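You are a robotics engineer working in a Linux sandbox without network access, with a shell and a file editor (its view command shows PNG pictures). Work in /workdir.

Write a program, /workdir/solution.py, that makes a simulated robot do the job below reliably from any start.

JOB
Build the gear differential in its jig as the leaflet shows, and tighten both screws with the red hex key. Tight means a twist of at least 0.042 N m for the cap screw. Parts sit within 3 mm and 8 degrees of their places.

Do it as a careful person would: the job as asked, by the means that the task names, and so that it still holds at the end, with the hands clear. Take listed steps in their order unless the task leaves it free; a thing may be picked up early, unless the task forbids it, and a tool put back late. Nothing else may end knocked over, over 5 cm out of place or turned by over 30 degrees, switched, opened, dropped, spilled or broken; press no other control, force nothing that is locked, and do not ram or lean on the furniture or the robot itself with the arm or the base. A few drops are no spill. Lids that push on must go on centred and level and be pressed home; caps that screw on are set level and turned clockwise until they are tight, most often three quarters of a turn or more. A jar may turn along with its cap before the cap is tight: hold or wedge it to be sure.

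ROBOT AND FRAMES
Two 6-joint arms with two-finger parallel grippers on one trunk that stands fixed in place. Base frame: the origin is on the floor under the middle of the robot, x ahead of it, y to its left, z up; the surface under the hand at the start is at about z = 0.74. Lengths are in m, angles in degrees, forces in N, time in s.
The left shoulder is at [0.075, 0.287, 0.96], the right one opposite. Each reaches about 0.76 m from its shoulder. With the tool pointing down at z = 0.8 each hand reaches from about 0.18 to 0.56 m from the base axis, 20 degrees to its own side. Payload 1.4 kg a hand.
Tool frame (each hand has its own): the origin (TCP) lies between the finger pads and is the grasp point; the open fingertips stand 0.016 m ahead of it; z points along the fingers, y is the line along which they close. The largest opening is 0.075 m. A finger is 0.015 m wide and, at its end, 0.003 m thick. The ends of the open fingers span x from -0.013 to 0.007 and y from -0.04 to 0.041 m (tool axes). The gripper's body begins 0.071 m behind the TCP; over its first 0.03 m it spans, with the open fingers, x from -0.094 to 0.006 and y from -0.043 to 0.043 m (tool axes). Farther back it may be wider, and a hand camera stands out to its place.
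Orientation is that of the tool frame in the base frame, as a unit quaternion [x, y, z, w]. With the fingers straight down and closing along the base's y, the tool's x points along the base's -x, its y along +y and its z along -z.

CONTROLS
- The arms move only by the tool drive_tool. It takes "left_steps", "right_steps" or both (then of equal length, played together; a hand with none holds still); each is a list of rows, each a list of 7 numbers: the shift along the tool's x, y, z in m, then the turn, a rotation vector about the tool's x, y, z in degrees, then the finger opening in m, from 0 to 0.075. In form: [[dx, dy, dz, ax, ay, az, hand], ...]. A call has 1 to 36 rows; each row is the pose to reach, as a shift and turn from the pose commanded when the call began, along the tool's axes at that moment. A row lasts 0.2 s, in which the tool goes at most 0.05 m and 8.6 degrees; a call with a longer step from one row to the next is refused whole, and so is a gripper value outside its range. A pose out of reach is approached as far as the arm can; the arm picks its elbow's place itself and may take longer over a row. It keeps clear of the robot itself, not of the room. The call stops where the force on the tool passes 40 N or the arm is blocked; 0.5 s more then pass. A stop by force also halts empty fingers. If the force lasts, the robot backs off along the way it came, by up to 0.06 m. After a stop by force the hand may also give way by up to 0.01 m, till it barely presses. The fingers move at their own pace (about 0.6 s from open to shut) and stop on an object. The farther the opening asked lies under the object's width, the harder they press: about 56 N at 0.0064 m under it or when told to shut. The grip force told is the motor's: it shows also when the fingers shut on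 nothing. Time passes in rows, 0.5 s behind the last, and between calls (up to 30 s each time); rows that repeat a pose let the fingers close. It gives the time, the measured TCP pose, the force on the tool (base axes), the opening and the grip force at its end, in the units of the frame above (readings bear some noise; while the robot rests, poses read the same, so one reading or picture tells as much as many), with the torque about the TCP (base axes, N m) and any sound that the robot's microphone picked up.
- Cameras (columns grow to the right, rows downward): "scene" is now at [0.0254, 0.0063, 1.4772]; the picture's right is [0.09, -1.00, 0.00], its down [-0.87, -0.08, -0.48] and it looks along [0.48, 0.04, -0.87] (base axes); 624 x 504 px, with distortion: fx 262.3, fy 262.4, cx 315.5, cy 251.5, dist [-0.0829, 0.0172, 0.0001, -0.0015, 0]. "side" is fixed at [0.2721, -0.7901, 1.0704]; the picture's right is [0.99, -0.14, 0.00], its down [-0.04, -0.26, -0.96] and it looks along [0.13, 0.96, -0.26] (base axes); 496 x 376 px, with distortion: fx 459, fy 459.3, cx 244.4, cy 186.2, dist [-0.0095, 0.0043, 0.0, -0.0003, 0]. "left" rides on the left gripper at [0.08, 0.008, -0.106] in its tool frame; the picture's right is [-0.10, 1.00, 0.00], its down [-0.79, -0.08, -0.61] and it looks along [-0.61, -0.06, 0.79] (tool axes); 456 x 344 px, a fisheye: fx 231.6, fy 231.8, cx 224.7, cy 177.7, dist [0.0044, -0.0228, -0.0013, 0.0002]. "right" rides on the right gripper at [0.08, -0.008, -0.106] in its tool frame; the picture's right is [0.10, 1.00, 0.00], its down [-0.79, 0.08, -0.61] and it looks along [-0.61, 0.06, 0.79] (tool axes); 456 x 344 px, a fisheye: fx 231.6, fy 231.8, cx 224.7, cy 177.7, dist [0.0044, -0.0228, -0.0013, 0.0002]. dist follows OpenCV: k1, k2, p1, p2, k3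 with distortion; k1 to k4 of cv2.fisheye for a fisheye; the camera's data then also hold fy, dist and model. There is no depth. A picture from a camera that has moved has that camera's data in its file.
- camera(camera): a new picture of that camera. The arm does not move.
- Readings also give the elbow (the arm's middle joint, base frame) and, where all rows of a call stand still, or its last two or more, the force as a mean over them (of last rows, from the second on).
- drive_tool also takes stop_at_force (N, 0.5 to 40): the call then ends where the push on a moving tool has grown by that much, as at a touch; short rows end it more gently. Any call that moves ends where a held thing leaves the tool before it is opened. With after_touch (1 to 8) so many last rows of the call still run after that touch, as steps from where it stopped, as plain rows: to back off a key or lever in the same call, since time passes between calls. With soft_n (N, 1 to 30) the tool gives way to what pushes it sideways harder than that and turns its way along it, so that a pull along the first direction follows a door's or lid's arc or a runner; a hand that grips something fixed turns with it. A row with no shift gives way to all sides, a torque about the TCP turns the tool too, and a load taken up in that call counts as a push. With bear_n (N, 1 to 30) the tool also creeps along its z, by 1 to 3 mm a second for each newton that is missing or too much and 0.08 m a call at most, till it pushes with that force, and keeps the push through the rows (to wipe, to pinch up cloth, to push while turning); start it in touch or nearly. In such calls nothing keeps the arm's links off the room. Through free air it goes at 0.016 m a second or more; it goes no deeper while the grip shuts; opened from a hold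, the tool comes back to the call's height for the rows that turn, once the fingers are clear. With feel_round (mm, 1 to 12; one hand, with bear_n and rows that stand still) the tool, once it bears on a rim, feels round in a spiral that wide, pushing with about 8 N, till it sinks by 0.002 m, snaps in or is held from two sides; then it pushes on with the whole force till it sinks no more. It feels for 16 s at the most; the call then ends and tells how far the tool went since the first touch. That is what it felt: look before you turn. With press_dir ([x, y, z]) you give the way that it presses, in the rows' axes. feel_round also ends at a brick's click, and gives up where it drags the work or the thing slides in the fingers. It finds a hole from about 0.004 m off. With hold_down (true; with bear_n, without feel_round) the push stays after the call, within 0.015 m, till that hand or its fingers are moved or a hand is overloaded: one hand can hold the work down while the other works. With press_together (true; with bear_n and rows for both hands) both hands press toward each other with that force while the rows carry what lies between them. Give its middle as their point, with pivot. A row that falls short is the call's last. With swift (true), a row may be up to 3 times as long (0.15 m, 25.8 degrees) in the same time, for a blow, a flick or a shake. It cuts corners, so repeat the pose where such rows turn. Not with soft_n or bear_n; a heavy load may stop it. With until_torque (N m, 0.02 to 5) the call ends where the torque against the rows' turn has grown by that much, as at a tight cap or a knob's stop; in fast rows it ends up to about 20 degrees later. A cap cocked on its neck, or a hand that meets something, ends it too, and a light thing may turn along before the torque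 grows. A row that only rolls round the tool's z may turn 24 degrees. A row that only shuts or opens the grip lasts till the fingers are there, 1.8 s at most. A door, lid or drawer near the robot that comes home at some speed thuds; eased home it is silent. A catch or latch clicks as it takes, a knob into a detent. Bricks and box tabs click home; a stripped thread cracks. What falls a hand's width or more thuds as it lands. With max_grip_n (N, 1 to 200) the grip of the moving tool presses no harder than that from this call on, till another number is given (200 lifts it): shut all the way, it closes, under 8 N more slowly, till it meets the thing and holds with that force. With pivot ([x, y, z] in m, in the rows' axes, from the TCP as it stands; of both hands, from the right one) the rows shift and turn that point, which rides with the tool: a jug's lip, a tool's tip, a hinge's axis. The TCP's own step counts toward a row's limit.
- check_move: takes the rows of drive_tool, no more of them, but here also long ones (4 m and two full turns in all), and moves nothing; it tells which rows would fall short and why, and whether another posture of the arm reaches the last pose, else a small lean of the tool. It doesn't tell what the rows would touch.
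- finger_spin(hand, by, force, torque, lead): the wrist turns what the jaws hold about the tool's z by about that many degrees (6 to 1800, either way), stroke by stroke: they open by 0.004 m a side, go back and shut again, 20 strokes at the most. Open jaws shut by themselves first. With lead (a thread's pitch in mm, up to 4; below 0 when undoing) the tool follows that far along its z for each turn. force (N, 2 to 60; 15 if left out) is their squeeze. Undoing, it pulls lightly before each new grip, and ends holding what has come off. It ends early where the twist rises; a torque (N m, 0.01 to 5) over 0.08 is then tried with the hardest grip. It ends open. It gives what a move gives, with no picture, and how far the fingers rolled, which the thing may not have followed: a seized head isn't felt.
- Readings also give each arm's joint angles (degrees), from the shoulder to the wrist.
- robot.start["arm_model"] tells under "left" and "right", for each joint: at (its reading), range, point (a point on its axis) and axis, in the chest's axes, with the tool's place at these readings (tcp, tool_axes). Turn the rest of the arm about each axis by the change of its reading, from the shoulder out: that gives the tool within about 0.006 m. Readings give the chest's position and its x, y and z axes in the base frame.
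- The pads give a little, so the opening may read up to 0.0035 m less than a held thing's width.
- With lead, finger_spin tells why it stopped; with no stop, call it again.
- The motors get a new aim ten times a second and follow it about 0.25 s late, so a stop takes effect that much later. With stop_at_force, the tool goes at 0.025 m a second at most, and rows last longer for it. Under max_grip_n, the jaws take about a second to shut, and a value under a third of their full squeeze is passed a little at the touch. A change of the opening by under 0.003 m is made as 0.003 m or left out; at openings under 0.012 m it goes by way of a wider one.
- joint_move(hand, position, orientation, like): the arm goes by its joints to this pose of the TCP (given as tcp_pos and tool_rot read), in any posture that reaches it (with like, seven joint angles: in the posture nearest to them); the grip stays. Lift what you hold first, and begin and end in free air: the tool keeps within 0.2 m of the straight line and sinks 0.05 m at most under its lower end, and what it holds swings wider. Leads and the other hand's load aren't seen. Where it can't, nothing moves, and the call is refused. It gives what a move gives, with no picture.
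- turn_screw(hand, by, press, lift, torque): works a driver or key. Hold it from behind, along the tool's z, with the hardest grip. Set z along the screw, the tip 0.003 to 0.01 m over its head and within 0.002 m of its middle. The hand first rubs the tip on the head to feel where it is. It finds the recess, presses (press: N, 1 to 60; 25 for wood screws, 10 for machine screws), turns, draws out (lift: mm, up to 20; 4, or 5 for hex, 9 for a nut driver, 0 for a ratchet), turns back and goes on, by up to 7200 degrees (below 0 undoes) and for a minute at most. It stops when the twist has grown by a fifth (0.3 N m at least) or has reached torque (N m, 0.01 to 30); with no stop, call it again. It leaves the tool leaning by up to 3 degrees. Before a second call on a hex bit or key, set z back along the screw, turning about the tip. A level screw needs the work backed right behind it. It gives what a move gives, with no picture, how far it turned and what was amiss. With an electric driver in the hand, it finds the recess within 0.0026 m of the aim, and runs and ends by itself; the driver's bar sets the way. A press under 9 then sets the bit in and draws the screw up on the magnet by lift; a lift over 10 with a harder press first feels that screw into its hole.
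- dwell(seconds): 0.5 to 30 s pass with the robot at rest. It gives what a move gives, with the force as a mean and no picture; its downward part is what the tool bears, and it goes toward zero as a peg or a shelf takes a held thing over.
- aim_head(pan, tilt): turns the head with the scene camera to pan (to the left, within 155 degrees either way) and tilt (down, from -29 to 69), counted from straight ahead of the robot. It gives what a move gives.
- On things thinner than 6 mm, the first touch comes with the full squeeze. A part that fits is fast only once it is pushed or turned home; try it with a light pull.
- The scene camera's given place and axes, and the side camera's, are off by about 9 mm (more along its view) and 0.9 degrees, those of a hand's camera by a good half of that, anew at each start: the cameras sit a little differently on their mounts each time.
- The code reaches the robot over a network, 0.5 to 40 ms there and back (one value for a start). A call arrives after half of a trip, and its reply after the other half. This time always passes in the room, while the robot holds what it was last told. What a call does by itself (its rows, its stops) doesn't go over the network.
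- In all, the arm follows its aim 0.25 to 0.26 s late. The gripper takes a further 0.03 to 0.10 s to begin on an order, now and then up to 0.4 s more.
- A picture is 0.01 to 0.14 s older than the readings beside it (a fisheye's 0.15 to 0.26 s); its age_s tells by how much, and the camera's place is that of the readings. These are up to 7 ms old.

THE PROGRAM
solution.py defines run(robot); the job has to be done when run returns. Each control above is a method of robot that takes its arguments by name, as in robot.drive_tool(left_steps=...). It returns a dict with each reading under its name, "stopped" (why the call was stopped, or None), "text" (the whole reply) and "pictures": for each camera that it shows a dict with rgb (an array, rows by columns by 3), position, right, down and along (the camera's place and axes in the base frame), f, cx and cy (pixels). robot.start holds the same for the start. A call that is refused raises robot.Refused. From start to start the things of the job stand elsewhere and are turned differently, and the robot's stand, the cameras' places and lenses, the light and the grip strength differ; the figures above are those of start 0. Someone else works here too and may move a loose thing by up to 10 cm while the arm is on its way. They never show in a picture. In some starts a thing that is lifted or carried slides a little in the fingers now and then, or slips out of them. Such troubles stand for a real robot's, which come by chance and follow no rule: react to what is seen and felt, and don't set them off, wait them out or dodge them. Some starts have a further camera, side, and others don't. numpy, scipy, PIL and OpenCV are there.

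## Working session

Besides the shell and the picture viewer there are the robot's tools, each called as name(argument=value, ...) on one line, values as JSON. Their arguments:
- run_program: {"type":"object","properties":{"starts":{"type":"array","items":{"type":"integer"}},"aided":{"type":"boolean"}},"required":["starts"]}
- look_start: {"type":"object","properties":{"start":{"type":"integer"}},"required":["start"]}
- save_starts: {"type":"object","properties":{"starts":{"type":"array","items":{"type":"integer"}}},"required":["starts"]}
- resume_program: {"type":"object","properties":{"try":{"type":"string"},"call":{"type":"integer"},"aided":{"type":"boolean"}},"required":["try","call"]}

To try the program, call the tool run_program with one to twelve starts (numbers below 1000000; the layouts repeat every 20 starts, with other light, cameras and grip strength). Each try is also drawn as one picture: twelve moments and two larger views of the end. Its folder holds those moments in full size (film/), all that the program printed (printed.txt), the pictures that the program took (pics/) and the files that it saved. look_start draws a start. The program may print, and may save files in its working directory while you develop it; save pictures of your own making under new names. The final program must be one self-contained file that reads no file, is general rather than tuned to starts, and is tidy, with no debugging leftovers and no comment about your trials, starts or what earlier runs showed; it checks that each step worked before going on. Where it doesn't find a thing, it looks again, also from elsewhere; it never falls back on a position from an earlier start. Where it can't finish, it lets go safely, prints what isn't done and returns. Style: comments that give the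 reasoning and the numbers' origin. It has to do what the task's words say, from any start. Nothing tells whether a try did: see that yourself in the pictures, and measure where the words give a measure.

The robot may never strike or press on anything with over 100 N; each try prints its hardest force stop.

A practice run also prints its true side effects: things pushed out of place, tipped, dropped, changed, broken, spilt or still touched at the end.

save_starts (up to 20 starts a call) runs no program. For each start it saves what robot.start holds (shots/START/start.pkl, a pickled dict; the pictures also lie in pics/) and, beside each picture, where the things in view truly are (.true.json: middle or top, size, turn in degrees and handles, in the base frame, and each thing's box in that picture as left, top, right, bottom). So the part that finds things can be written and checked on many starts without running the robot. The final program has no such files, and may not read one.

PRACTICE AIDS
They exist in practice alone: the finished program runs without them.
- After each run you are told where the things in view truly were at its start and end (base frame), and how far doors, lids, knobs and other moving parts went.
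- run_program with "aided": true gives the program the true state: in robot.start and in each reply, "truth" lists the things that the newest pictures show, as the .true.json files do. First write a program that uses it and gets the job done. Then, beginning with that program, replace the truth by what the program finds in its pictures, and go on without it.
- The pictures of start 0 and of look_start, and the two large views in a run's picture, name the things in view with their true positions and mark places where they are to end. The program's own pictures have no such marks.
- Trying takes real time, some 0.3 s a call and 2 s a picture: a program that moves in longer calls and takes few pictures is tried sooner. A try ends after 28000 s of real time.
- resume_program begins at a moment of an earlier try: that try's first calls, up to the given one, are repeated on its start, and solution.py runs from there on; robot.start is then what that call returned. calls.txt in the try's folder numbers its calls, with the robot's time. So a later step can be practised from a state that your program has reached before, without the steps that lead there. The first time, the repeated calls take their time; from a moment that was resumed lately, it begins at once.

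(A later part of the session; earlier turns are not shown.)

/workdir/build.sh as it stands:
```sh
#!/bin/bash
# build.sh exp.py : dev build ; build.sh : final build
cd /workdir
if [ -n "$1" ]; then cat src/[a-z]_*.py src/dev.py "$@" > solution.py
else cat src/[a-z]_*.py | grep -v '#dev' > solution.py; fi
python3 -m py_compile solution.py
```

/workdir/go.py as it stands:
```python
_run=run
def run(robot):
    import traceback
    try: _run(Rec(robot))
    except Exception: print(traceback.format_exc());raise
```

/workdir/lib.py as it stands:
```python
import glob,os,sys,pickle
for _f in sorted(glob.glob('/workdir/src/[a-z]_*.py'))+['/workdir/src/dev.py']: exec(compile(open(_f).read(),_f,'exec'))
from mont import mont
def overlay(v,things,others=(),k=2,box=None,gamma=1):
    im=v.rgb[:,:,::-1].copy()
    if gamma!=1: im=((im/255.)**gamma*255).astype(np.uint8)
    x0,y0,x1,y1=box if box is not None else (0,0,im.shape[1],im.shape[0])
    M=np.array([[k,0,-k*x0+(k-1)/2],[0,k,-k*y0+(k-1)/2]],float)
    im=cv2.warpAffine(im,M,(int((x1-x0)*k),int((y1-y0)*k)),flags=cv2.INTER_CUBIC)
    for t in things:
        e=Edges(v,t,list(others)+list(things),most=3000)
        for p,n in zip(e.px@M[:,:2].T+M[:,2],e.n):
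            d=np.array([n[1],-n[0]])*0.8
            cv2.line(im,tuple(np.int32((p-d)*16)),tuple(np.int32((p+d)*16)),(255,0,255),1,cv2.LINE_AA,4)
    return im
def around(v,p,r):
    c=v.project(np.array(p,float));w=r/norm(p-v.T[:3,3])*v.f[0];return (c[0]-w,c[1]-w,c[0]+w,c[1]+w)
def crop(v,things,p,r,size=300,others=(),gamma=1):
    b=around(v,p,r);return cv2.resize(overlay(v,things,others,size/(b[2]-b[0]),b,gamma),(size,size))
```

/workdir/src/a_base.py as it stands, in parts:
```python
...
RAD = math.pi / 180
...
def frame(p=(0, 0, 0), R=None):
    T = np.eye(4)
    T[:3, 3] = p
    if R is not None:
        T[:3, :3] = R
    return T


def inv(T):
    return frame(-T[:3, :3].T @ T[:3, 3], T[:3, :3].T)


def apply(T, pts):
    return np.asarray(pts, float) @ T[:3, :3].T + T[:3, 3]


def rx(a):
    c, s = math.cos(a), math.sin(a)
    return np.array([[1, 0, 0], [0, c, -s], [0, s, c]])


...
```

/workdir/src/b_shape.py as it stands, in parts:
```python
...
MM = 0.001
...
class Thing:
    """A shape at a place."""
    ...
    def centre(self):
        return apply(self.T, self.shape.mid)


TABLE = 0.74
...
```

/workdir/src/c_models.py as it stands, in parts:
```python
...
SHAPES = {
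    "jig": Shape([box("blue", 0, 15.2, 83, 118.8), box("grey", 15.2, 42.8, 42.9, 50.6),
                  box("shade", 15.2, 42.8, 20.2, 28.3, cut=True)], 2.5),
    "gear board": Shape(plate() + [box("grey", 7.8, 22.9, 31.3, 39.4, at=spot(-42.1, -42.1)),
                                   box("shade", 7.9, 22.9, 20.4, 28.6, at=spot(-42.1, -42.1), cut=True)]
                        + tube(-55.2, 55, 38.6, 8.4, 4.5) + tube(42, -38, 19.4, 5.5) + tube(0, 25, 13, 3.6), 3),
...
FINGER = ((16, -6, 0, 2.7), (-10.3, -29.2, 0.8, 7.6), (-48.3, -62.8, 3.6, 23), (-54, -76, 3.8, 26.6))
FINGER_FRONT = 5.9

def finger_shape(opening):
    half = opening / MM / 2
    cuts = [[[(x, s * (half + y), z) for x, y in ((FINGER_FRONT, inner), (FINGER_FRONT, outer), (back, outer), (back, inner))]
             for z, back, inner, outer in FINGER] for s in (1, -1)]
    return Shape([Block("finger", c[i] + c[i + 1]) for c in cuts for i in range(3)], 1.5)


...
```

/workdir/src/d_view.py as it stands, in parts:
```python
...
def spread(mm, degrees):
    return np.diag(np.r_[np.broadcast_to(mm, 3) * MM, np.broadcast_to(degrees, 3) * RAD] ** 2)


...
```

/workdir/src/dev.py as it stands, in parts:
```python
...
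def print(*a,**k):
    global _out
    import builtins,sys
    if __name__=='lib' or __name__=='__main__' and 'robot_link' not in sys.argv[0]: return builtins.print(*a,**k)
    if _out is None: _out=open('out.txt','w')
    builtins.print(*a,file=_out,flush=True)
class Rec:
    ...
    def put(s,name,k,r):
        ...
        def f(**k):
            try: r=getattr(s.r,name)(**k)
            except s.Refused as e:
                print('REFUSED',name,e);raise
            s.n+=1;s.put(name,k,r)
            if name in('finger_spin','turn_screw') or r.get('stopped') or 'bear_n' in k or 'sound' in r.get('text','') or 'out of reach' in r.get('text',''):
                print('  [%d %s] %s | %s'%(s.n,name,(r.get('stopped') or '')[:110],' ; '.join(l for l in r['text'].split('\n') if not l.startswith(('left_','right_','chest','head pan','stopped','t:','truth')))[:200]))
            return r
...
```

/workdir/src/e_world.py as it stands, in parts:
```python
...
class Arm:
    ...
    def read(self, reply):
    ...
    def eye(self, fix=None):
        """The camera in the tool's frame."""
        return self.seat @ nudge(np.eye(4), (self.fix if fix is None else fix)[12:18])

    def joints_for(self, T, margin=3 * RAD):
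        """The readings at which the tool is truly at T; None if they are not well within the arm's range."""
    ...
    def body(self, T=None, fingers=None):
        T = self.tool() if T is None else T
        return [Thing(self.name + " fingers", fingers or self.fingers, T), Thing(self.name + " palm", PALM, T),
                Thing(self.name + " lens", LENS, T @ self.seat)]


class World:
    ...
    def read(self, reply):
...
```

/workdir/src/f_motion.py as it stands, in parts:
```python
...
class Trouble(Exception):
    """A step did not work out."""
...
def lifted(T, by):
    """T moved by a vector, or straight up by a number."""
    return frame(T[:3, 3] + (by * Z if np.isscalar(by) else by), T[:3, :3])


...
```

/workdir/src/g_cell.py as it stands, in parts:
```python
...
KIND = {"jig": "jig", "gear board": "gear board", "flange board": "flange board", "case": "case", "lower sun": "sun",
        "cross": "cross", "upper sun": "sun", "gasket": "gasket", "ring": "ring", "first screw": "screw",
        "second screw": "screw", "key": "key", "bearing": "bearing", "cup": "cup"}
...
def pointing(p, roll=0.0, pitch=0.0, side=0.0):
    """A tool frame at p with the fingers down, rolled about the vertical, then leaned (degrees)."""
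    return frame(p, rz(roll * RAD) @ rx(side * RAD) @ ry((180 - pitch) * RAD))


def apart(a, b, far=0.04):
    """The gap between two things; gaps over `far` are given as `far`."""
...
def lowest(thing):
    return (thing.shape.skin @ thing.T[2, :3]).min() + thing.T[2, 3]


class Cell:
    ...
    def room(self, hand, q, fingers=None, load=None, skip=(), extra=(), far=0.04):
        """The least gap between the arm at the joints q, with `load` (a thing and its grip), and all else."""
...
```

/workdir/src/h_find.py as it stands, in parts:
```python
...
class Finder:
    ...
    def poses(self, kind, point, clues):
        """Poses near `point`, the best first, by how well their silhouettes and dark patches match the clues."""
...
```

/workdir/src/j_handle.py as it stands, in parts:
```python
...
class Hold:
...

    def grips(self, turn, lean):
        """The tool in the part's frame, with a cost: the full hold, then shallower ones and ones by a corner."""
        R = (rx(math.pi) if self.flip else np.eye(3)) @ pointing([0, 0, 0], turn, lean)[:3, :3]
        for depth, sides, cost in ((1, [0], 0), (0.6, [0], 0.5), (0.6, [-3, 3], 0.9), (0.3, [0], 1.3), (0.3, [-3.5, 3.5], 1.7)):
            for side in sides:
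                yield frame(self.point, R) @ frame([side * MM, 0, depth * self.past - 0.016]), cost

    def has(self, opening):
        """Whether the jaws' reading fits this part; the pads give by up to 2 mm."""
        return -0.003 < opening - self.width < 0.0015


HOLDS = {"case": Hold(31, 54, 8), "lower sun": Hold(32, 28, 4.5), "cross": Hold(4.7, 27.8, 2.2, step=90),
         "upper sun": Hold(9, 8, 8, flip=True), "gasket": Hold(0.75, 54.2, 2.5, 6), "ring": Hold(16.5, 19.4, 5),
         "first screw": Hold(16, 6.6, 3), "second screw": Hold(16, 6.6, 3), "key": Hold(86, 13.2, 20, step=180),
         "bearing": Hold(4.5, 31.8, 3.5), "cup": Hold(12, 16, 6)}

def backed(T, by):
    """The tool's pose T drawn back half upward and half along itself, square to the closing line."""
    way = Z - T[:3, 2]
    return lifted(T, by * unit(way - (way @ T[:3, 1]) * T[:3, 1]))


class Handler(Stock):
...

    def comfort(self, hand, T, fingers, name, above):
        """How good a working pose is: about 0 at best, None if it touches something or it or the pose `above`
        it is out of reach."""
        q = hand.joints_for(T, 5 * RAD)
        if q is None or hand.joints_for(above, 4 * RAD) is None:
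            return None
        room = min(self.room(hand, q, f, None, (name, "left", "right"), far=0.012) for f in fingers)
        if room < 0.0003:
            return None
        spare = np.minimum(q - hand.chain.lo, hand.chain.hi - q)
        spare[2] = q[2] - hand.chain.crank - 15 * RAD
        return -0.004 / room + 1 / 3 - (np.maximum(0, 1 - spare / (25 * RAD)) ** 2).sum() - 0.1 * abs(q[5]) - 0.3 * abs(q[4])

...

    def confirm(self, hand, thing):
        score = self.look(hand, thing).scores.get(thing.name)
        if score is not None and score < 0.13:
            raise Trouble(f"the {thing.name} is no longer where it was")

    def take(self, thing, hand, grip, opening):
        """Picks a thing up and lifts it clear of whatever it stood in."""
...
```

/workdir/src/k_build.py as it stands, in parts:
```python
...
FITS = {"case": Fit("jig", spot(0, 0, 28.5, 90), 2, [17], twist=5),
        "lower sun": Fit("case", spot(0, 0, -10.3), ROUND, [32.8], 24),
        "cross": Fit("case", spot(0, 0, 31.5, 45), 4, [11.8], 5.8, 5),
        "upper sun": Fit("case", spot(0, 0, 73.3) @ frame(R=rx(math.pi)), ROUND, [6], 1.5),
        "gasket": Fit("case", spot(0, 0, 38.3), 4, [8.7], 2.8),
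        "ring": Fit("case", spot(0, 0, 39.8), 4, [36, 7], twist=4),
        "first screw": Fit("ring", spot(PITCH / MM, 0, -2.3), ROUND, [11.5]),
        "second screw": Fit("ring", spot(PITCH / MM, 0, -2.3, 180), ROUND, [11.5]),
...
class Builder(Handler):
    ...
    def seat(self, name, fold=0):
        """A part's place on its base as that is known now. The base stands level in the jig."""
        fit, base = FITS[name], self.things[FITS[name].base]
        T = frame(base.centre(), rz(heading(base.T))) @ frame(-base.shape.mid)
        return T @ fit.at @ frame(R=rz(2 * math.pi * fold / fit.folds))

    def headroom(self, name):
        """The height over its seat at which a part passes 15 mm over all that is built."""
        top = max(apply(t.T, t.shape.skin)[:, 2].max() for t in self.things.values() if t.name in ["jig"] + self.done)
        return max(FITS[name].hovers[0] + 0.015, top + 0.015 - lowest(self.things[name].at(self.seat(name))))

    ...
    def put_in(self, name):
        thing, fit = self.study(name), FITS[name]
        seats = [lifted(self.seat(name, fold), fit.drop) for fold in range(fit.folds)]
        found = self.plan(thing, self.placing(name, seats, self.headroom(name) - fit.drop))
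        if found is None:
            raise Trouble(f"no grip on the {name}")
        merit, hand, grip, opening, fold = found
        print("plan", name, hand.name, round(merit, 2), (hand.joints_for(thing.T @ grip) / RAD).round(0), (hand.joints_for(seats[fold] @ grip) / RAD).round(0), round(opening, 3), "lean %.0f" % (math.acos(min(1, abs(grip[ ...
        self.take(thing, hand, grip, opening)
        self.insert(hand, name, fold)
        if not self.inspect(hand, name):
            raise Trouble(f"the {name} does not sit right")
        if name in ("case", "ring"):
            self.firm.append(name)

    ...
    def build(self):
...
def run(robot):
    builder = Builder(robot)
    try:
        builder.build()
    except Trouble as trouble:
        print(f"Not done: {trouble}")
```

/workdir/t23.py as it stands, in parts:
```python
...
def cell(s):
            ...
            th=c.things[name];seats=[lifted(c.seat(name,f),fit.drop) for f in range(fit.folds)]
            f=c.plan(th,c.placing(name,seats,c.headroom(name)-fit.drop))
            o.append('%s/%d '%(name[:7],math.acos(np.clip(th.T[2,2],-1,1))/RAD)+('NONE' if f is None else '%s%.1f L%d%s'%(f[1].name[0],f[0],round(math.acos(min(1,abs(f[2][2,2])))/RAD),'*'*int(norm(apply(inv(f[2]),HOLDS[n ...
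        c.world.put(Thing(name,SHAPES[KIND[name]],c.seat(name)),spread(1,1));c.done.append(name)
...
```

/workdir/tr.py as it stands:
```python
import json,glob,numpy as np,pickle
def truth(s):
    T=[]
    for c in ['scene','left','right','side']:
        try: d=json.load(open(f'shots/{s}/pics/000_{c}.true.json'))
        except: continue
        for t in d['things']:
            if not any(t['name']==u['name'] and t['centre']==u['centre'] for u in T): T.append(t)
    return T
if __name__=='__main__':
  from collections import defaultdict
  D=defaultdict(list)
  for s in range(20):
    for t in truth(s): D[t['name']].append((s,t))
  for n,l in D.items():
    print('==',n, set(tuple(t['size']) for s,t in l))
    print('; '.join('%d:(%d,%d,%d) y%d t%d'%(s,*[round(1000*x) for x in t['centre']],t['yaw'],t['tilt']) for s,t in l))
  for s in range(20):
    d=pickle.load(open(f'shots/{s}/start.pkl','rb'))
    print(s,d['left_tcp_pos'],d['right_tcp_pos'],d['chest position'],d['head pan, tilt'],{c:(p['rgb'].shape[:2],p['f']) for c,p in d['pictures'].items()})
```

```bash
cd /workdir && cat /tmp/p1.txt /tmp/p2.txt | wc -l; cat > t24.py <<'E'
from t23 import *
s=int(sys.argv[1]);c=cell(s);name=sys.argv[2]
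for n in FITS:
    if n==name: break
    c.world.put(Thing(n,SHAPES[KIND[n]],c.seat(n)),spread(1,1));c.done.append(n)
th=c.things[name];fit=FITS[name];hold=HOLDS[name];print(c.left.chain.l,c.left.chain.tip,(th.centre()*1e3).round(),th.T[:3,2],c.things['jig'].T[:2,3])
seats=[lifted(c.seat(name,f),fit.drop) for f in range(fit.folds)];rise=c.headroom(name)-fit.drop
shut,loose,wide,eased=(finger_shape(w) for w in(hold.width,hold.width+.003,max(.014,hold.width+.009),hold.eased))
def why(hand,T,f,above):
    q=hand.joints_for(T,5*RAD)
    if q is None: return 'k'
    if hand.joints_for(above,4*RAD) is None: return 'u'
    for b,ch in zip(hand.body(T,f),'fpl'):
        if lowest(b)-TABLE<.0003: return ch.upper()
        if any(apart(b,t,.002)<.0003 for t in c.things.values() if t.name!=name): return ch
    if c.room(hand,q,f,None,(name,'left','right'),far=.002)<.0003: return 'w'
    return '.'
for hand in c.hands:
  for lean in range(-80,81,10):
    o=[]
    for turn in range(0,360,hold.step):
        T=th.T@next(hold.grips(turn,lean))[0]
        if T[2,2]>-.4 or abs(T[2,1])>.62 or (hold.step<90 and name!='first screw' and abs(T[2,1])>.15) or name=='first screw' and turn%45: continue
        a=b=''
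        for grip,cost in hold.grips(turn,lean):
            T=th.T@grip;f,p,_=hand.body(T,loose)
            a+='s' if apart(f,th,.002)<.0001 or apart(p,th,.005)<.004 else why(hand,T,wide,backed(T,.045))
            r=[why(hand,S@grip,eased,lifted(S@grip,rise)) for S in seats[::1+len(seats)//13]];b+='.' if '.' in r else max(r,key=lambda x:x not in 'ku')
        if set(a)!={'k'}: o.append('%d:%s/%s'%(turn,a,b))
    if o: print(hand.name[0],lean,*o)
E
export OMP_NUM_THREADS=1 OPENBLAS_NUM_THREADS=1; (python3 t24.py 9 cross > /tmp/a1;python3 t24.py 12 cross >> /tmp/a1; python3 t24.py 4 cup >> /tmp/a1)& (python3 t24.py 2 cup > /tmp/a2;  python3 t24.py 6 "first screw" | grep "^r\|\[" >> /tmp/a2); wait; cat /tmp/a1 /tmp/a2
```

```text
8
[0.02  0.264 0.252 0.074] [ 0.044 -0.     0.166] [547. 287. 750.] [0.448 0.009 0.894] [0.455 0.12 ]
l -80 90:sssssss/fffffff 180:sssssss/fffffff
l -70 90:sssssss/fffffff 180:sssssss/fffffff
l -60 90:ssssssk/fffffff 180:ssssssk/fffffff
l -50 90:sssskkk/fffffff 180:sssskkk/fffffff
l -40 0:skkkkkk/fffffff 90:skkkkkk/fffffff 180:skkkkkk/fffffff 270:skkkkkk/fffffff
l -30 0:skkkkkk/ffffff. 90:skkkkkk/ffffff. 180:skkkkkk/ffffff. 270:skkkkkk/ffffff.
l 30 0:skkkkkk/ff.ff.f 90:skkkkkk/ff.ff.f 180:skkkkkk/ff.ff.f 270:skkkkkk/ff.ff.f
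l 40 0:suu.uu./ff.ff.f 90:skkkkkk/ff.ff.f 180:skkkkkk/ff.ff.f 270:s.w..w./ff.ff.f
l 50 0:ssss.../ff.ff.f 270:ssss.../ff.ff.f
l 60 0:sssss.s/ff.ff.f 270:sssss.s/ff.ff.f
l 70 0:sssssls/ff.ff.f 270:sssssLs/ff.ff.f
l 80 0:sssssps/fffffff 270:sssssps/fffffff
r -80 90:sssssss/kkkkkkk 180:sssssss/kkkkkkk
r -70 90:sssssss/kkkkkkk 180:sssssss/kkkkkkk
r -60 90:ssssssk/kkkkkkk 180:ssssssk/kkkkkkk
r -50 90:sssskkk/kkkkkkk 180:sssskkk/kkkkkkk
r -40 0:skkkkkk/kkkkkkk 90:skkkkkk/kkkkkkk 180:skkkkkk/kkkkkkk 270:skkkkkk/kkkkkkk
r -30 0:skkkkkk/kkkkkkk 90:skkkkkk/kkkkkkk 180:skkkkkk/kkkkkkk 270:skkkkkk/kkkkkkk
r 30 0:skkkkkk/ff.ff.f 90:skkkkkk/ff.ff.f 180:skkkkkk/ff.ff.f 270:skkkkkk/ff.ff.f
r 40 0:skkkkkk/ff.ff.f 90:skkkkkk/ff.ff.f 180:skkkkkk/ff.ff.f 270:skkkkkk/ff.ff.f
r 50 0:sssskkk/ff.ff.f 270:sssskkk/ff.ff.f
r 60 0:sssssks/ff.ff.f 270:sssssks/ff.ff.f
r 70 0:sssssks/ff.ff.f 270:sssssks/ff.ff.f
r 80 0:sssssks/fffffff 270:sssssks/fffffff
[0.02  0.264 0.252 0.074] [0.044 0.    0.166] [504.  29. 750.] [ 0.427 -0.033  0.904] [ 0.405 -0.08 ]
l -80 90:sssssss/kkkkkkk 180:sssssss/kkkkkkk
l -70 90:sssssss/kkkkkkk 180:sssssss/kkkkkkk
l -60 90:ssssssk/kkkkkkk 180:ssssssk/kkkkkkk
l -50 90:sssskkk/kkkkkkk 180:sssskkk/kkkkkkk
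l -40 0:skkkkkk/kkkkkkk 90:skkkkkk/kkkkkkk 180:skkkkkk/kkkkkkk 270:skkkkkk/kkkkkkk
l -30 0:skkkkkk/kkkkkkk 90:skkkkkk/kkkkkkk 180:skkkkkk/kkkkkkk 270:skkkkkk/kkkkkkk
l 30 0:skkkkkk/ff.ff.f 90:skkkkkk/ff.ff.f 180:skkkkkk/ff.ff.f 270:skkkkkk/ff.ff.f
l 40 0:skkkkkk/ff.ff.f 90:skkkkkk/ff.ff.f 180:skkkkkk/ff.ff.f 270:swwwwww/ff.ff.f
l 50 0:sssskkk/ff.ff.f 270:sssswww/ff.ff.f
l 60 0:sssssks/ff.ff.f 270:sssss.s/ff.ff.f
l 70 0:sssssks/ff.ff.f 270:sssssls/ff.ff.f
l 80 0:sssssks/fffffff 270:sssssps/fffffff
r -80 90:sssssss/kkkkkkk 180:sssssss/kkkkkkk
r -70 90:sssssss/fffffff 180:sssssss/fffffff
r -60 90:ssssssk/fffffff 180:ssssssk/fffffff
r -50 90:sssskkk/fffffff 180:sssskkk/fffffff
r -40 0:skkkkkk/fffffff 90:skkkkkk/fffffff 180:skkkkkk/fffffff 270:skkkkkk/fffffff
r -30 0:skkkkkk/ffffff. 90:skkkkkk/ffffff. 180:skkkkkk/ffffff. 270:skkkkkk/ffffff.
r 30 0:skkkkkk/ff.ff.f 90:skkkkkk/ff.ff.f 180:skkkkkk/ff.ff.f 270:skkkkkk/ff.ff.f
r 40 0:sllllll/ff.ff.f 90:skkkkkk/ff.ff.f 180:skkkkkk/ff.ff.f 270:skkkkkk/ff.ff.f
r 50 0:ssssplp/ff.ff.f 270:sssskkk/ff.ff.f
r 60 0:sssssps/ff.ff.f 270:sssssks/ff.ff.f
r 70 0:sssssps/ff.ff.f 270:sssssks/ff.ff.f
r 80 0:sssssPs/kkkkkkk 270:sssssks/kkkkkkk
[0.02  0.264 0.252 0.074] [ 0.044 -0.     0.166] [387. 223. 747.] [ 0.99  -0.131  0.054] [ 0.505 -0.03 ]
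l 60 180:uuuuuuu/....... 195:uuuuuuu/.......
l 70 180:FFFffff/....... 195:FfFffff/.......
l 80 180:Fffffff/....... 195:Fff.ff./.......
[0.02  0.264 0.252 0.074] [0.044 0.    0.166] [235. 177. 747.] [ 0.986 -0.159 -0.053] [ 0.355 -0.03 ]
l 40 195:uuuuuuu/.......
l 50 195:FFFffFf/.......
l 60 195:FFFffFf/.......
l 70 195:FFF.ff./.......
l 80 195:F.F..f./.......
r -80 15:F..F.../f.f..f.
r -70 15:FF.F.../.......
r -60 15:uuuuuuu/.......
r 80 195:F.F..f./.......
[0.02  0.264 0.252 0.074] [ 0.044 -0.     0.166] [ 417. -170.  756.] [-0.    -0.001  1.   ] [0.455 0.12 ]
r -60 135:FFFFFFF/fffffff 270:FFFFFFF/kkkkkkk
r -50 135:fffffff/fff..f. 270:PPPPPPP/kkkkkkk
r -40 90:fuufuup/kkkkkkk 135:ffffff./kkkkkkk 270:......./kkkkkkk 315:uuuuuuu/kkkkkkk
r -30 90:......./kkkkkkk 135:......./kkkkkkk 270:......./kkkkkkk 315:ppppppp/kkkkkkk
r -20 0:uuuuuuu/kkkkkkk 45:uuuuuuu/kkkkkkk 90:......./kkkkkkk 135:......./kkkkkkk 270:......./kkkkkkk 315:ppppppp/kkkkkkk
r -10 0:ppfppfp/kkkkkkk 45:ppppppp/kkkkkkk 90:......./kkkkkkk 135:......./kkkkkkk 270:......./kkkkkkk 315:ppppppp/kkkkkkk
r 0 0:ppppppp/kkkkkkk 45:ppppppp/kkkkkkk 90:......./kkkkkkk 135:......./kkkkkkk 270:......./kkkkkkk 315:ppppppp/kkkkkkk
r 10 0:......./kkkkkkk 45:pppp.../kkkkkkk 90:......./kkkkkkk 270:......./kkkkkkk 315:p....../kkkkkkk
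r 20 0:......./kkkkkkk 45:......./kkkkkkk 90:......./kkkkkkk 315:......./kkkkkkk
r 30 0:......./ffkffkf 45:......./ffkffkf 90:......./ffkffkf 315:......./ffuffuf
r 40 0:......./...f..f 45:......./fffffff 90:......./...f..f 315:......./fffffff
r 50 0:......./ff.ff.f 45:......./fffffff 90:......./ff.ff.f 315:......./fffffff
r 60 0:LLLLLLL/ff.ff.f 45:LLLLLLL/ff.ff.f 90:LLLLLLL/ff.ff.f 315:LLLLLLL/ff.ff.f
```

```bash
cd /workdir && python3 - <<'E'
p='/workdir/src/c_models.py';s=open(p).read()
s=s.replace('''def finger_shape(opening):
    half = opening / MM / 2
    cuts = [[[(x, s * (half + y), z) for x, y in ((FINGER_FRONT, inner), (FINGER_FRONT, outer), (back, outer), (back, inner))]
             for z, back, inner, outer in FINGER] for s in (1, -1)]
''','''def finger_shape(opening, wider=None):
    """Both fingers at an opening, or all that they sweep from there to a wider one."""
    a, b = opening / MM / 2, (wider or opening) / MM / 2
    cuts = [[[(x, s * y, z) for x, y in ((FINGER_FRONT, a + inner), (FINGER_FRONT, b + outer), (back, b + outer), (back, a + inner))]
             for z, back, inner, outer in FINGER] for s in (1, -1)]
''')
open(p,'w').write(s)
p='/workdir/src/j_handle.py';s=open(p).read()
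a=s.index('    def grips(self');b=s.index('    def has(')
s=s[:a]+'''    def grip(self, turn, lean, depth=1.0, side=0.0):
        """The tool in the part's frame; `depth` scales the reach past the point, `side` (mm) moves it off the middle."""
        R = (rx(math.pi) if self.flip else np.eye(3)) @ pointing([0, 0, 0], turn, lean)[:3, :3]
        return frame(self.point, R) @ frame([side * MM, 0, depth * self.past - 0.016])

'''+s[b:]
s=s.replace('''

def backed(T''','''
# Where the full hold has no room, shallower ones and ones by a fingertip's corner may do: depth, side and cost.
VARIANTS = ((1, 0, 0), (0.6, 0, 0.8), (0.6, -3, 1.1), (0.6, 3, 1.1), (0.3, 0, 1.7), (0.3, -3.5, 2), (0.3, 3.5, 2))
LEANS = [*range(-90, -50, 10), *range(-50, 51, 5), *range(60, 91, 10)]


def backed(T''',1)
a=s.index('    def comfort(self');b=s.index('    def confirm(self')
s=s[:a]+'''    def strain(self, hand, T, above):
        """How awkward a working pose is for the arm, from 0; infinite if it or the pose `above` is out of reach."""
        q = hand.joints_for(T, 5 * RAD)
        if q is None or hand.joints_for(above, 4 * RAD) is None:
            return math.inf
        spare = np.minimum(q - hand.chain.lo, hand.chain.hi - q)
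        spare[2] = q[2] - hand.chain.crank - 15 * RAD
        return (np.maximum(0, 1 - spare / (25 * RAD)) ** 2).sum() + 0.1 * abs(q[5]) + 0.3 * abs(q[4])

    def crowding(self, hand, T, fingers, name):
        """How close a working pose comes to other things than the named one, from 0 to 2.3; infinite if it touches."""
        q = hand.joints_for(T, 2 * RAD)
        room = -1 if q is None else self.room(hand, q, fingers, None, (name, "left", "right"), far=0.009)
        return 1.5 * (math.exp(-room / 0.0025) + math.exp(-room / 0.0007)) if room > 0.0003 else math.inf

    def plan(self, thing, uses):
        """The cheapest way to take a thing: (cost, hand, tool in the thing's frame, opening, place), or None.

        `uses(hand, grip)` lists what the job can do with a grip, each as its cost and the thing's pose at its place.
        Reach is quickly checked and room slowly, so room is checked in the order of the other costs.
        """
        hold, options, best, least = HOLDS[thing.name], [], None, 2.0
        for hand, lean, turn in itertools.product(self.hands, LEANS, range(0, 360, hold.step)):
            grip = hold.grip(turn, lean)
            T = thing.T @ grip
            if T[2, 2] < -0.4 and abs(T[2, 1]) < 0.62:
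                cost = self.strain(hand, T, backed(T, 0.05)) + abs(lean) / 25 + 2 * (1 + T[2, 2])
                options += [(cost + more + variant[2], hand, (turn, lean, *variant[:2]), place)
                            for more, place in (uses(hand, grip) if cost < math.inf else ()) for variant in VARIANTS]
        openings = {min(0.075, max(0.014, hold.width + gap)): cost for gap, cost in ((0.016, 0), (0.009, 0.3))}
        swept = {opening: finger_shape(hold.width, opening) for opening in [*openings, hold.eased]}
        loose, takes, leaves = finger_shape(hold.width + 0.003), {}, {}

        def taking(hand, T):
            fingers, palm, _ = hand.body(T, loose)
            if apart(fingers, thing, 0.002) > 0.0001 and apart(palm, thing, 0.005) > 0.004:
                for opening, cost in openings.items():
                    cost += self.crowding(hand, T, swept[opening], thing.name)
                    if cost < math.inf and self.crowding(hand, backed(T, 0.016), swept[opening], thing.name) < math.inf:
                        yield cost, opening

        for cost, hand, way, place in sorted(options, key=lambda option: option[0]):
            if best and cost + 0.6 * least > best[0]:
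                break
            grip = hold.grip(*way)
            if (hand, way) not in takes:
                takes[hand, way] = min(taking(hand, thing.T @ grip), default=(math.inf, None))
            tight, opening = takes[hand, way]
            if opening:
                key = hand, *(place @ grip).round(4).ravel()
                if key not in leaves:
                    leaves[key] = self.crowding(hand, place @ grip, swept[hold.eased], thing.name)
                tight += leaves[key]
                least = min(least, tight)
                if cost + tight < (best[0] if best else math.inf):
                    best = cost + tight, hand, grip, opening, place
        return best

    def placing(self, places, rise):
        """The `uses` for `plan` when a thing is to come down from `rise` above to any of some poses."""
        rated = {}

        def uses(hand, grip):
            for place in places:
                T = place @ grip
                key = hand, *T.round(4).ravel()
                if key not in rated:
                    rated[key] = self.strain(hand, T, lifted(T, rise))
                if rated[key] < math.inf:
                    yield rated[key], place
        return uses

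'''+s[b:]
open(p,'w').write(s)
p='/workdir/src/k_build.py';s=open(p).read()
a=s.index('        seats = [lifted(self.seat(name, fold)');b=s.index('        self.take(thing, hand, grip, opening)')
s=s[:a]+'''        seats = [lifted(self.seat(name, fold), fit.drop) for fold in range(fit.folds)]
        found = self.plan(thing, self.placing(seats, self.headroom(name) - fit.drop))
        if found is None:
            raise Trouble(f"no grip on the {name}")
        cost, hand, grip, opening, place = found
        fold = [seat is place for seat in seats].index(True)
        dev_plan(thing, found)  #dev
'''+s[b:]
s=s.replace('[8.7], 2.8)','[8.7], 3)')
open(p,'w').write(s)
p='/workdir/t23.py';s=open(p).read()
s=s.replace("c.placing(name,seats,","c.placing(seats,").replace("round(math.acos(min(1,abs(f[2][2,2])))/RAD)","round(math.acos(min(1,abs(f[2][2,2])))/RAD)")
open(p,'w').write(s)
E
cat >> src/dev.py <<'E'
def dev_plan(thing,found):
    cost,hand,grip,opening,place=found
    print("plan",thing.name,hand.name,round(cost,2),(hand.joints_for(thing.T@grip,0)/RAD).round(0),(hand.joints_for(place@grip,0)/RAD).round(0),round(opening,3),"lean %.0f"%(math.acos(min(1,abs(grip[2,2])))/RAD),(apply(inv(grip),HOLDS[thing.name].point)*1e3).round(1))
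E
export OMP_NUM_THREADS=1 OPENBLAS_NUM_THREADS=1; (timeout 550 python3 t23.py 2 3 4 6 7 > /tmp/p1.txt 2>&1 & timeout 550 python3 t23.py 9 11 12 15 17 > /tmp/p2.txt 2>&1; wait); cat /tmp/p1.txt /tmp/p2.txt
```

```text
2 [355. -30.] case/0 l0.2 L0 0s | lower s/0 l0.6 L0 1s | cross/10 l1.2 L0 0s | upper s/179 l0.2 L0 0s | gasket/0 r1.4 L0 1s | ring/0 r0.4 L0 0s | first s/0 r0.7 L0 1s | second /0 r1.5 L0 3s | bearing/0 r1.2 L0 1s | cup/93 l6.3 L70* 1s
3 [355. -30.] case/0 l0.1 L0 0s | lower s/0 l0.6 L0 1s | cross/35 r1.8 L0 0s | upper s/179 l0.2 L0 1s | gasket/0 r1.4 L0 1s | ring/13 r0.7 L0 0s | first s/0 r0.6 L0 1s | second /0 r1.2 L0 1s | bearing/0 r1.2 L0 1s | cup/0 l0.7 L0 1s
4 [505. -30.] case/86 r3.1 L35 0s | lower s/0 l3.0 L25 1s | cross/0 l3.7 L20* 0s | upper s/179 l1.3 L25 0s | gasket/0 r2.6 L5 1s | ring/15 r2.3 L25* 0s | first s/0 r2.3 L20 1s | second /0 r1.2 L5 0s | bearing/0 r2.1 L5 1s | cup/86 l7.7 L80* 1s
6 [455. 120.] case/86 l4.2 L60 0s | lower s/0 l0.6 L0 0s | cross/0 l1.2 L0 0s | upper s/179 l0.1 L0 0s | gasket/0 l1.5 L0 1s | ring/16 r2.9 L35* 0s | first s/0 NONE 6s | second /0 r2.8 L25 1s | bearing/0 l2.4 L5 1s | cup/87 l5.4 L50* 2s
7 [355.  20.] case/44 r1.0 L0 0s | lower s/0 l0.5 L0 1s | cross/12 l1.3 L0 0s | upper s/179 l0.1 L0 0s | gasket/0 r1.3 L0 1s | ring/0 r0.5 L0 1s | first s/0 r0.6 L0 1s | second /8 r1.4 L0 1s | bearing/0 r1.2 L0 1s | cup/0 l1.1 L0 1s
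9 [455. 120.] case/0 l0.2 L0 0s | lower s/0 l0.6 L0 0s | cross/26 l5.6 L45* 0s | upper s/179 l0.1 L0 0s | gasket/0 l1.6 L0 1s | ring/12 r3.0 L35* 0s | first s/0 l3.2 L30 1s | second /0 l2.7 L25 1s | bearing/0 l2.7 L20 1s | cup/0 l0.8 L0 1s
11 [355. -30.] case/0 l0.2 L0 0s | lower s/0 l0.6 L0 1s | cross/0 l1.1 L0 0s | upper s/179 l0.2 L0 1s | gasket/0 r1.4 L0 2s | ring/14 r0.8 L0 1s | first s/0 r0.6 L0 1s | second /0 r1.2 L0 1s | bearing/0 r1.3 L0 1s | cup/85 r7.5 L80* 4s
12 [405. -80.] case/0 r0.2 L0 0s | lower s/72 l4.0 L40* 2s | cross/25 l6.3 L60* 0s | upper s/179 l0.8 L0 1s | gasket/0 r1.4 L0 1s | ring/12 r0.5 L0 0s | first s/0 r0.6 L0 0s | second /0 r0.9 L0 1s | bearing/0 r1.3 L0 1s | cup/0 l1.4 L15 1s
15 [355. -30.] case/88 r3.3 L40 0s | lower s/71 l4.0 L35* 2s | cross/24 l1.8 L0 0s | upper s/179 l0.2 L0 0s | gasket/0 r1.4 L0 1s | ring/0 r0.4 L0 1s | first s/0 r0.6 L0 1s | second /0 r1.3 L0 1s | bearing/0 r1.3 L0 1s | cup/0 l0.7 L0 1s
17 [355.  20.] case/45 r1.0 L0 0s | lower s/0 l0.5 L0 1s | cross/7 l1.3 L0 0s | upper s/179 l0.1 L0 0s | gasket/0 r1.4 L0 1s | ring/12 l0.6 L0 1s | first s/0 r0.6 L0 1s | second /0 r1.4 L0 1s | bearing/0 r1.3 L0 1s | cup/0 l0.6 L0 1s
```

```bash
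cd /workdir && ./build.sh go.py
```

```text
(no output)
```

run_program(starts=[41,42,44,47,52], aided=true)

```text
start 41: the program ran to its end; ended at 260 s after 113 calls; force stops 0; side effects: dif key was pushed out of place; picture: runs/031_start41/film.png
truly, at the start (base frame, m): differential case middle [0.245, 0.128, 0.762], turned 81.0 degrees; sun gear middle [0.364, 0.384, 0.759], turned 28.0 degrees; planet cross middle [0.46, 0.142, 0.748], turned 54.0 degrees; sun gear middle [0.41, 0.285, 0.767], turned -90.0 degrees; gasket middle [0.29, -0.144, 0.758], turned -85.0 degrees; ring gear middle [0.461, -0.132, 0.75], turned 102.0 degrees; hub bearing middle [0.283, -0.215, 0.76], turned -85.0 degrees; drive cup middle [0.27, 0.192, 0.759], turned 57.0 degrees; cap screw middle [0.293, -0.259, 0.757], turned -130.0 degrees; red hex key middle [0.397, -0.229, 0.795], turned -85.0 degrees; flange board middle [0.339, -0.186, 0.762], turned -85.0 degrees; differential jig middle [0.355, 0.02, 0.761], turned -90.0 degrees; gear board middle [0.355, 0.23, 0.759], turned -90.0 degrees; differential leaflet middle [0.681, 0.074, 0.873], turned -104.0 degrees
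truly, at the end (base frame, m): differential case middle [0.355, 0.02, 0.791], turned 90.0 degrees; sun gear middle [0.421, 0.412, 0.759], turned -159.0 degrees; planet cross middle [0.46, 0.142, 0.748], turned 54.0 degrees; sun gear middle [0.41, 0.285, 0.767], turned -90.0 degrees; gasket middle [0.29, -0.144, 0.758], turned -85.0 degrees; ring gear middle [0.461, -0.132, 0.75], turned 102.0 degrees; hub bearing middle [0.283, -0.215, 0.76], turned -85.0 degrees; drive cup middle [0.27, 0.192, 0.759], turned 57.0 degrees; gear board middle [0.355, 0.23, 0.759], turned -90.0 degrees; red hex key middle [0.397, -0.228, 0.795], turned -30.0 degrees; flange board middle [0.339, -0.186, 0.762], turned -85.0 degrees; differential leaflet middle [0.681, 0.074, 0.873], turned -104.0 degrees; differential jig middle [0.355, 0.02, 0.761], turned -90.0 degrees; towel tray middle [0.275, -0.795, 0.755], turned -90.0 degrees

start 42: the program ran to its end; ended at 446 s after 179 calls; force stops 0; side effects: dif key was pushed out of place; picture: runs/031_start42/film.png
truly, at the start (base frame, m): differential case middle [0.256, 0.288, 0.762], turned 46.0 degrees; sun gear middle [0.347, 0.262, 0.767], turned 3.0 degrees; planet cross middle [0.399, 0.151, 0.758], turned 133.0 degrees; sun gear middle [0.4, 0.225, 0.767], turned -94.0 degrees; gasket middle [0.316, -0.203, 0.758], turned -88.0 degrees; ring gear middle [0.431, -0.202, 0.758], turned 43.0 degrees; hub bearing middle [0.305, -0.273, 0.76], turned -88.0 degrees; drive cup middle [0.236, 0.177, 0.748], turned -96.0 degrees; cap screw middle [0.378, -0.14, 0.749], turned -110.0 degrees; cap screw middle [0.319, -0.322, 0.757], turned 89.0 degrees; red hex key middle [0.419, -0.293, 0.795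], turned -88.0 degrees; flange board middle [0.362, -0.246, 0.762], turned -88.0 degrees; differential jig middle [0.355, -0.03, 0.761], turned -90.0 degrees; gear board middle [0.342, 0.174, 0.759], turned -94.0 degrees; differential leaflet middle [0.658, -0.021, 0.873], turned -85.0 degrees
truly, at the end (base frame, m): differential case middle [0.355, -0.03, 0.791], turned 90.0 degrees; sun gear middle [0.355, -0.03, 0.777], turned -32.0 degrees; planet cross middle [0.399, 0.151, 0.758], turned 133.0 degrees; sun gear middle [0.4, 0.225, 0.767], turned -94.0 degrees; gasket middle [0.316, -0.203, 0.758], turned -88.0 degrees; ring gear middle [0.431, -0.202, 0.758], turned 43.0 degrees; hub bearing middle [0.305, -0.273, 0.76], turned -88.0 degrees; drive cup middle [0.236, 0.177, 0.748], turned -96.0 degrees; cap screw middle [0.378, -0.14, 0.749], turned -110.0 degrees; cap screw middle [0.319, -0.322, 0.757], turned 89.0 degrees; differential jig middle [0.355, -0.03, 0.761], turned -90.0 degrees; gear board middle [0.342, 0.174, 0.759], turned -94.0 degrees; flange board middle [0.362, -0.246, 0.762], turned -88.0 degrees; red hex key middle [0.419, -0.293, 0.795], turned -29.0 degrees; differential leaflet middle [0.658, -0.021, 0.873], turned -85.0 degrees

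start 44: the program ran to its end; ended at 568 s after 269 calls; force stops 0; side effects: none; picture: runs/031_start44/film.png
truly, at the start (base frame, m): differential case middle [0.435, 0.044, 0.766], turned 11.0 degrees; sun gear middle [0.466, 0.32, 0.759], turned -108.0 degrees; planet cross middle [0.546, 0.165, 0.755], turned -80.0 degrees; sun gear middle [0.548, 0.23, 0.767], turned -90.0 degrees; gasket middle [0.444, -0.2, 0.758], turned -89.0 degrees; ring gear middle [0.565, -0.153, 0.758], turned -15.0 degrees; hub bearing middle [0.432, -0.27, 0.76], turned -89.0 degrees; drive cup middle [0.386, 0.223, 0.748], turned 90.0 degrees; cap screw middle [0.45, -0.157, 0.757], turned 169.0 degrees; cap screw middle [0.514, -0.363, 0.749], turned -110.0 degrees; red hex key middle [0.545, -0.292, 0.795], turned -89.0 degrees; flange board middle [0.49, -0.244, 0.762], turned -89.0 degrees; gear board middle [0.493, 0.175, 0.759], turned -90.0 degrees; differential jig middle [0.505, -0.03, 0.761], turned -90.0 degrees
truly, at the end (base frame, m): differential case middle [0.435, 0.042, 0.766], turned 11.0 degrees; sun gear middle [0.466, 0.32, 0.759], turned -108.0 degrees; planet cross middle [0.546, 0.165, 0.755], turned -80.0 degrees; sun gear middle [0.548, 0.23, 0.767], turned -90.0 degrees; gasket middle [0.456, -0.216, 0.758], turned -81.0 degrees; ring gear middle [0.568, -0.151, 0.758], turned -7.0 degrees; hub bearing middle [0.454, -0.287, 0.76], turned -81.0 degrees; drive cup middle [0.386, 0.223, 0.748], turned 90.0 degrees; cap screw middle [0.455, -0.174, 0.757], turned 178.0 degrees; cap screw middle [0.514, -0.363, 0.749], turned -110.0 degrees; differential jig middle [0.505, -0.03, 0.761], turned -90.0 degrees; gear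 board middle [0.493, 0.175, 0.759], turned -90.0 degrees; flange board middle [0.508, -0.253, 0.762], turned -81.0 degrees; red hex key middle [0.571, -0.291, 0.795], turned -53.0 degrees; differential leaflet middle [0.803, -0.1, 0.873], turned -82.0 degrees

start 47: the program ran to its end; ended at 272 s after 101 calls; force stops 0; side effects: none; picture: runs/031_start47/film.png
truly, at the start (base frame, m): differential case middle [0.239, 0.197, 0.764], turned -162.0 degrees; sun gear middle [0.373, 0.369, 0.759], turned -118.0 degrees; planet cross middle [0.395, 0.163, 0.757], turned -175.0 degrees; sun gear middle [0.41, 0.285, 0.767], turned -90.0 degrees; gasket middle [0.333, -0.148, 0.758], turned -90.0 degrees; ring gear middle [0.459, -0.157, 0.758], turned 7.0 degrees; hub bearing middle [0.32, -0.218, 0.76], turned -90.0 degrees; drive cup middle [0.319, 0.217, 0.759], turned 0.0 degrees; cap screw middle [0.246, -0.165, 0.749], turned -29.0 degrees; cap screw middle [0.323, -0.339, 0.749], turned -88.0 degrees; red hex key middle [0.433, -0.241, 0.795], turned -90.0 degrees; flange board middle [0.378, -0.193, 0.762], turned -90.0 degrees; differential jig middle [0.355, 0.02, 0.761], turned -90.0 degrees; gear board middle [0.355, 0.23, 0.759], turned -90.0 degrees; differential leaflet middle [0.657, 0.118, 0.873], turned -100.0 degrees
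truly, at the end (base frame, m): differential case middle [0.239, 0.197, 0.764], turned -162.0 degrees; sun gear middle [0.373, 0.369, 0.759], turned -118.0 degrees; planet cross middle [0.395, 0.163, 0.757], turned -175.0 degrees; sun gear middle [0.41, 0.285, 0.767], turned -90.0 degrees; gasket middle [0.333, -0.148, 0.758], turned -90.0 degrees; ring gear middle [0.459, -0.157, 0.758], turned 7.0 degrees; hub bearing middle [0.32, -0.218, 0.76], turned -90.0 degrees; drive cup middle [0.319, 0.217, 0.759], turned 0.0 degrees; cap screw middle [0.246, -0.165, 0.749], turned -29.0 degrees; gear board middle [0.355, 0.23, 0.759], turned -90.0 degrees; differential jig middle [0.355, 0.02, 0.761], turned -90.0 degrees; flange board middle [0.378, -0.193, 0.762], turned -90.0 degrees; differential leaflet middle [0.657, 0.118, 0.873], turned -100.0 degrees; red hex key middle [0.433, -0.241, 0.795], turned -90.0 degrees

start 52: the program ran to its end; ended at 1131 s after 568 calls; force stops 0; side effects: none; picture: runs/031_start52/film.png
truly, at the start (base frame, m): differential case middle [0.339, 0.074, 0.77], turned 24.0 degrees; sun gear middle [0.395, 0.23, 0.75], turned -179.0 degrees; planet cross middle [0.504, 0.029, 0.751], turned 135.0 degrees; sun gear middle [0.473, 0.173, 0.767], turned -93.0 degrees; gasket middle [0.36, -0.245, 0.758], turned -90.0 degrees; ring gear middle [0.307, -0.395, 0.755], turned -133.0 degrees; hub bearing middle [0.347, -0.315, 0.76], turned -90.0 degrees; drive cup middle [0.46, 0.239, 0.751], turned -111.0 degrees; cap screw middle [0.392, -0.408, 0.749], turned -157.0 degrees; red hex key middle [0.46, -0.338, 0.795], turned -90.0 degrees; flange board middle [0.405, -0.29, 0.762], turned -90.0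 degrees; differential jig middle [0.405, -0.08, 0.761], turned -90.0 degrees; gear board middle [0.415, 0.12, 0.759], turned -93.0 degrees; differential leaflet middle [0.725, -0.153, 0.873], turned -72.0 degrees
truly, at the end (base frame, m): differential case middle [0.405, -0.08, 0.791], turned 91.0 degrees; sun gear middle [0.406, -0.08, 0.777], turned 61.0 degrees; planet cross middle [0.405, -0.081, 0.8], turned 136.0 degrees; sun gear middle [0.405, -0.081, 0.823], turned -117.0 degrees; gasket middle [0.405, -0.08, 0.808], turned -89.0 degrees; ring gear middle [0.406, -0.08, 0.819], turned -89.0 degrees; hub bearing middle [0.347, -0.315, 0.76], turned -90.0 degrees; drive cup middle [0.46, 0.239, 0.751], turned -111.0 degrees; cap screw middle [0.51, -0.317, 0.749], turned -53.0 degrees; cap screw middle [0.386, -0.401, 0.743], turned -148.0 degrees; red hex key middle [0.461, -0.338, 0.795], turned -70.0 degrees; flange board middle [0.405, -0.29, 0.762], turned -90.0 degrees; differential jig middle [0.405, -0.08, 0.761], turned -90.0 degrees; differential leaflet middle [0.725, -0.153, 0.873], turned -72.0 degrees; gear board middle [0.415, 0.12, 0.759], turned -93.0 degrees
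```

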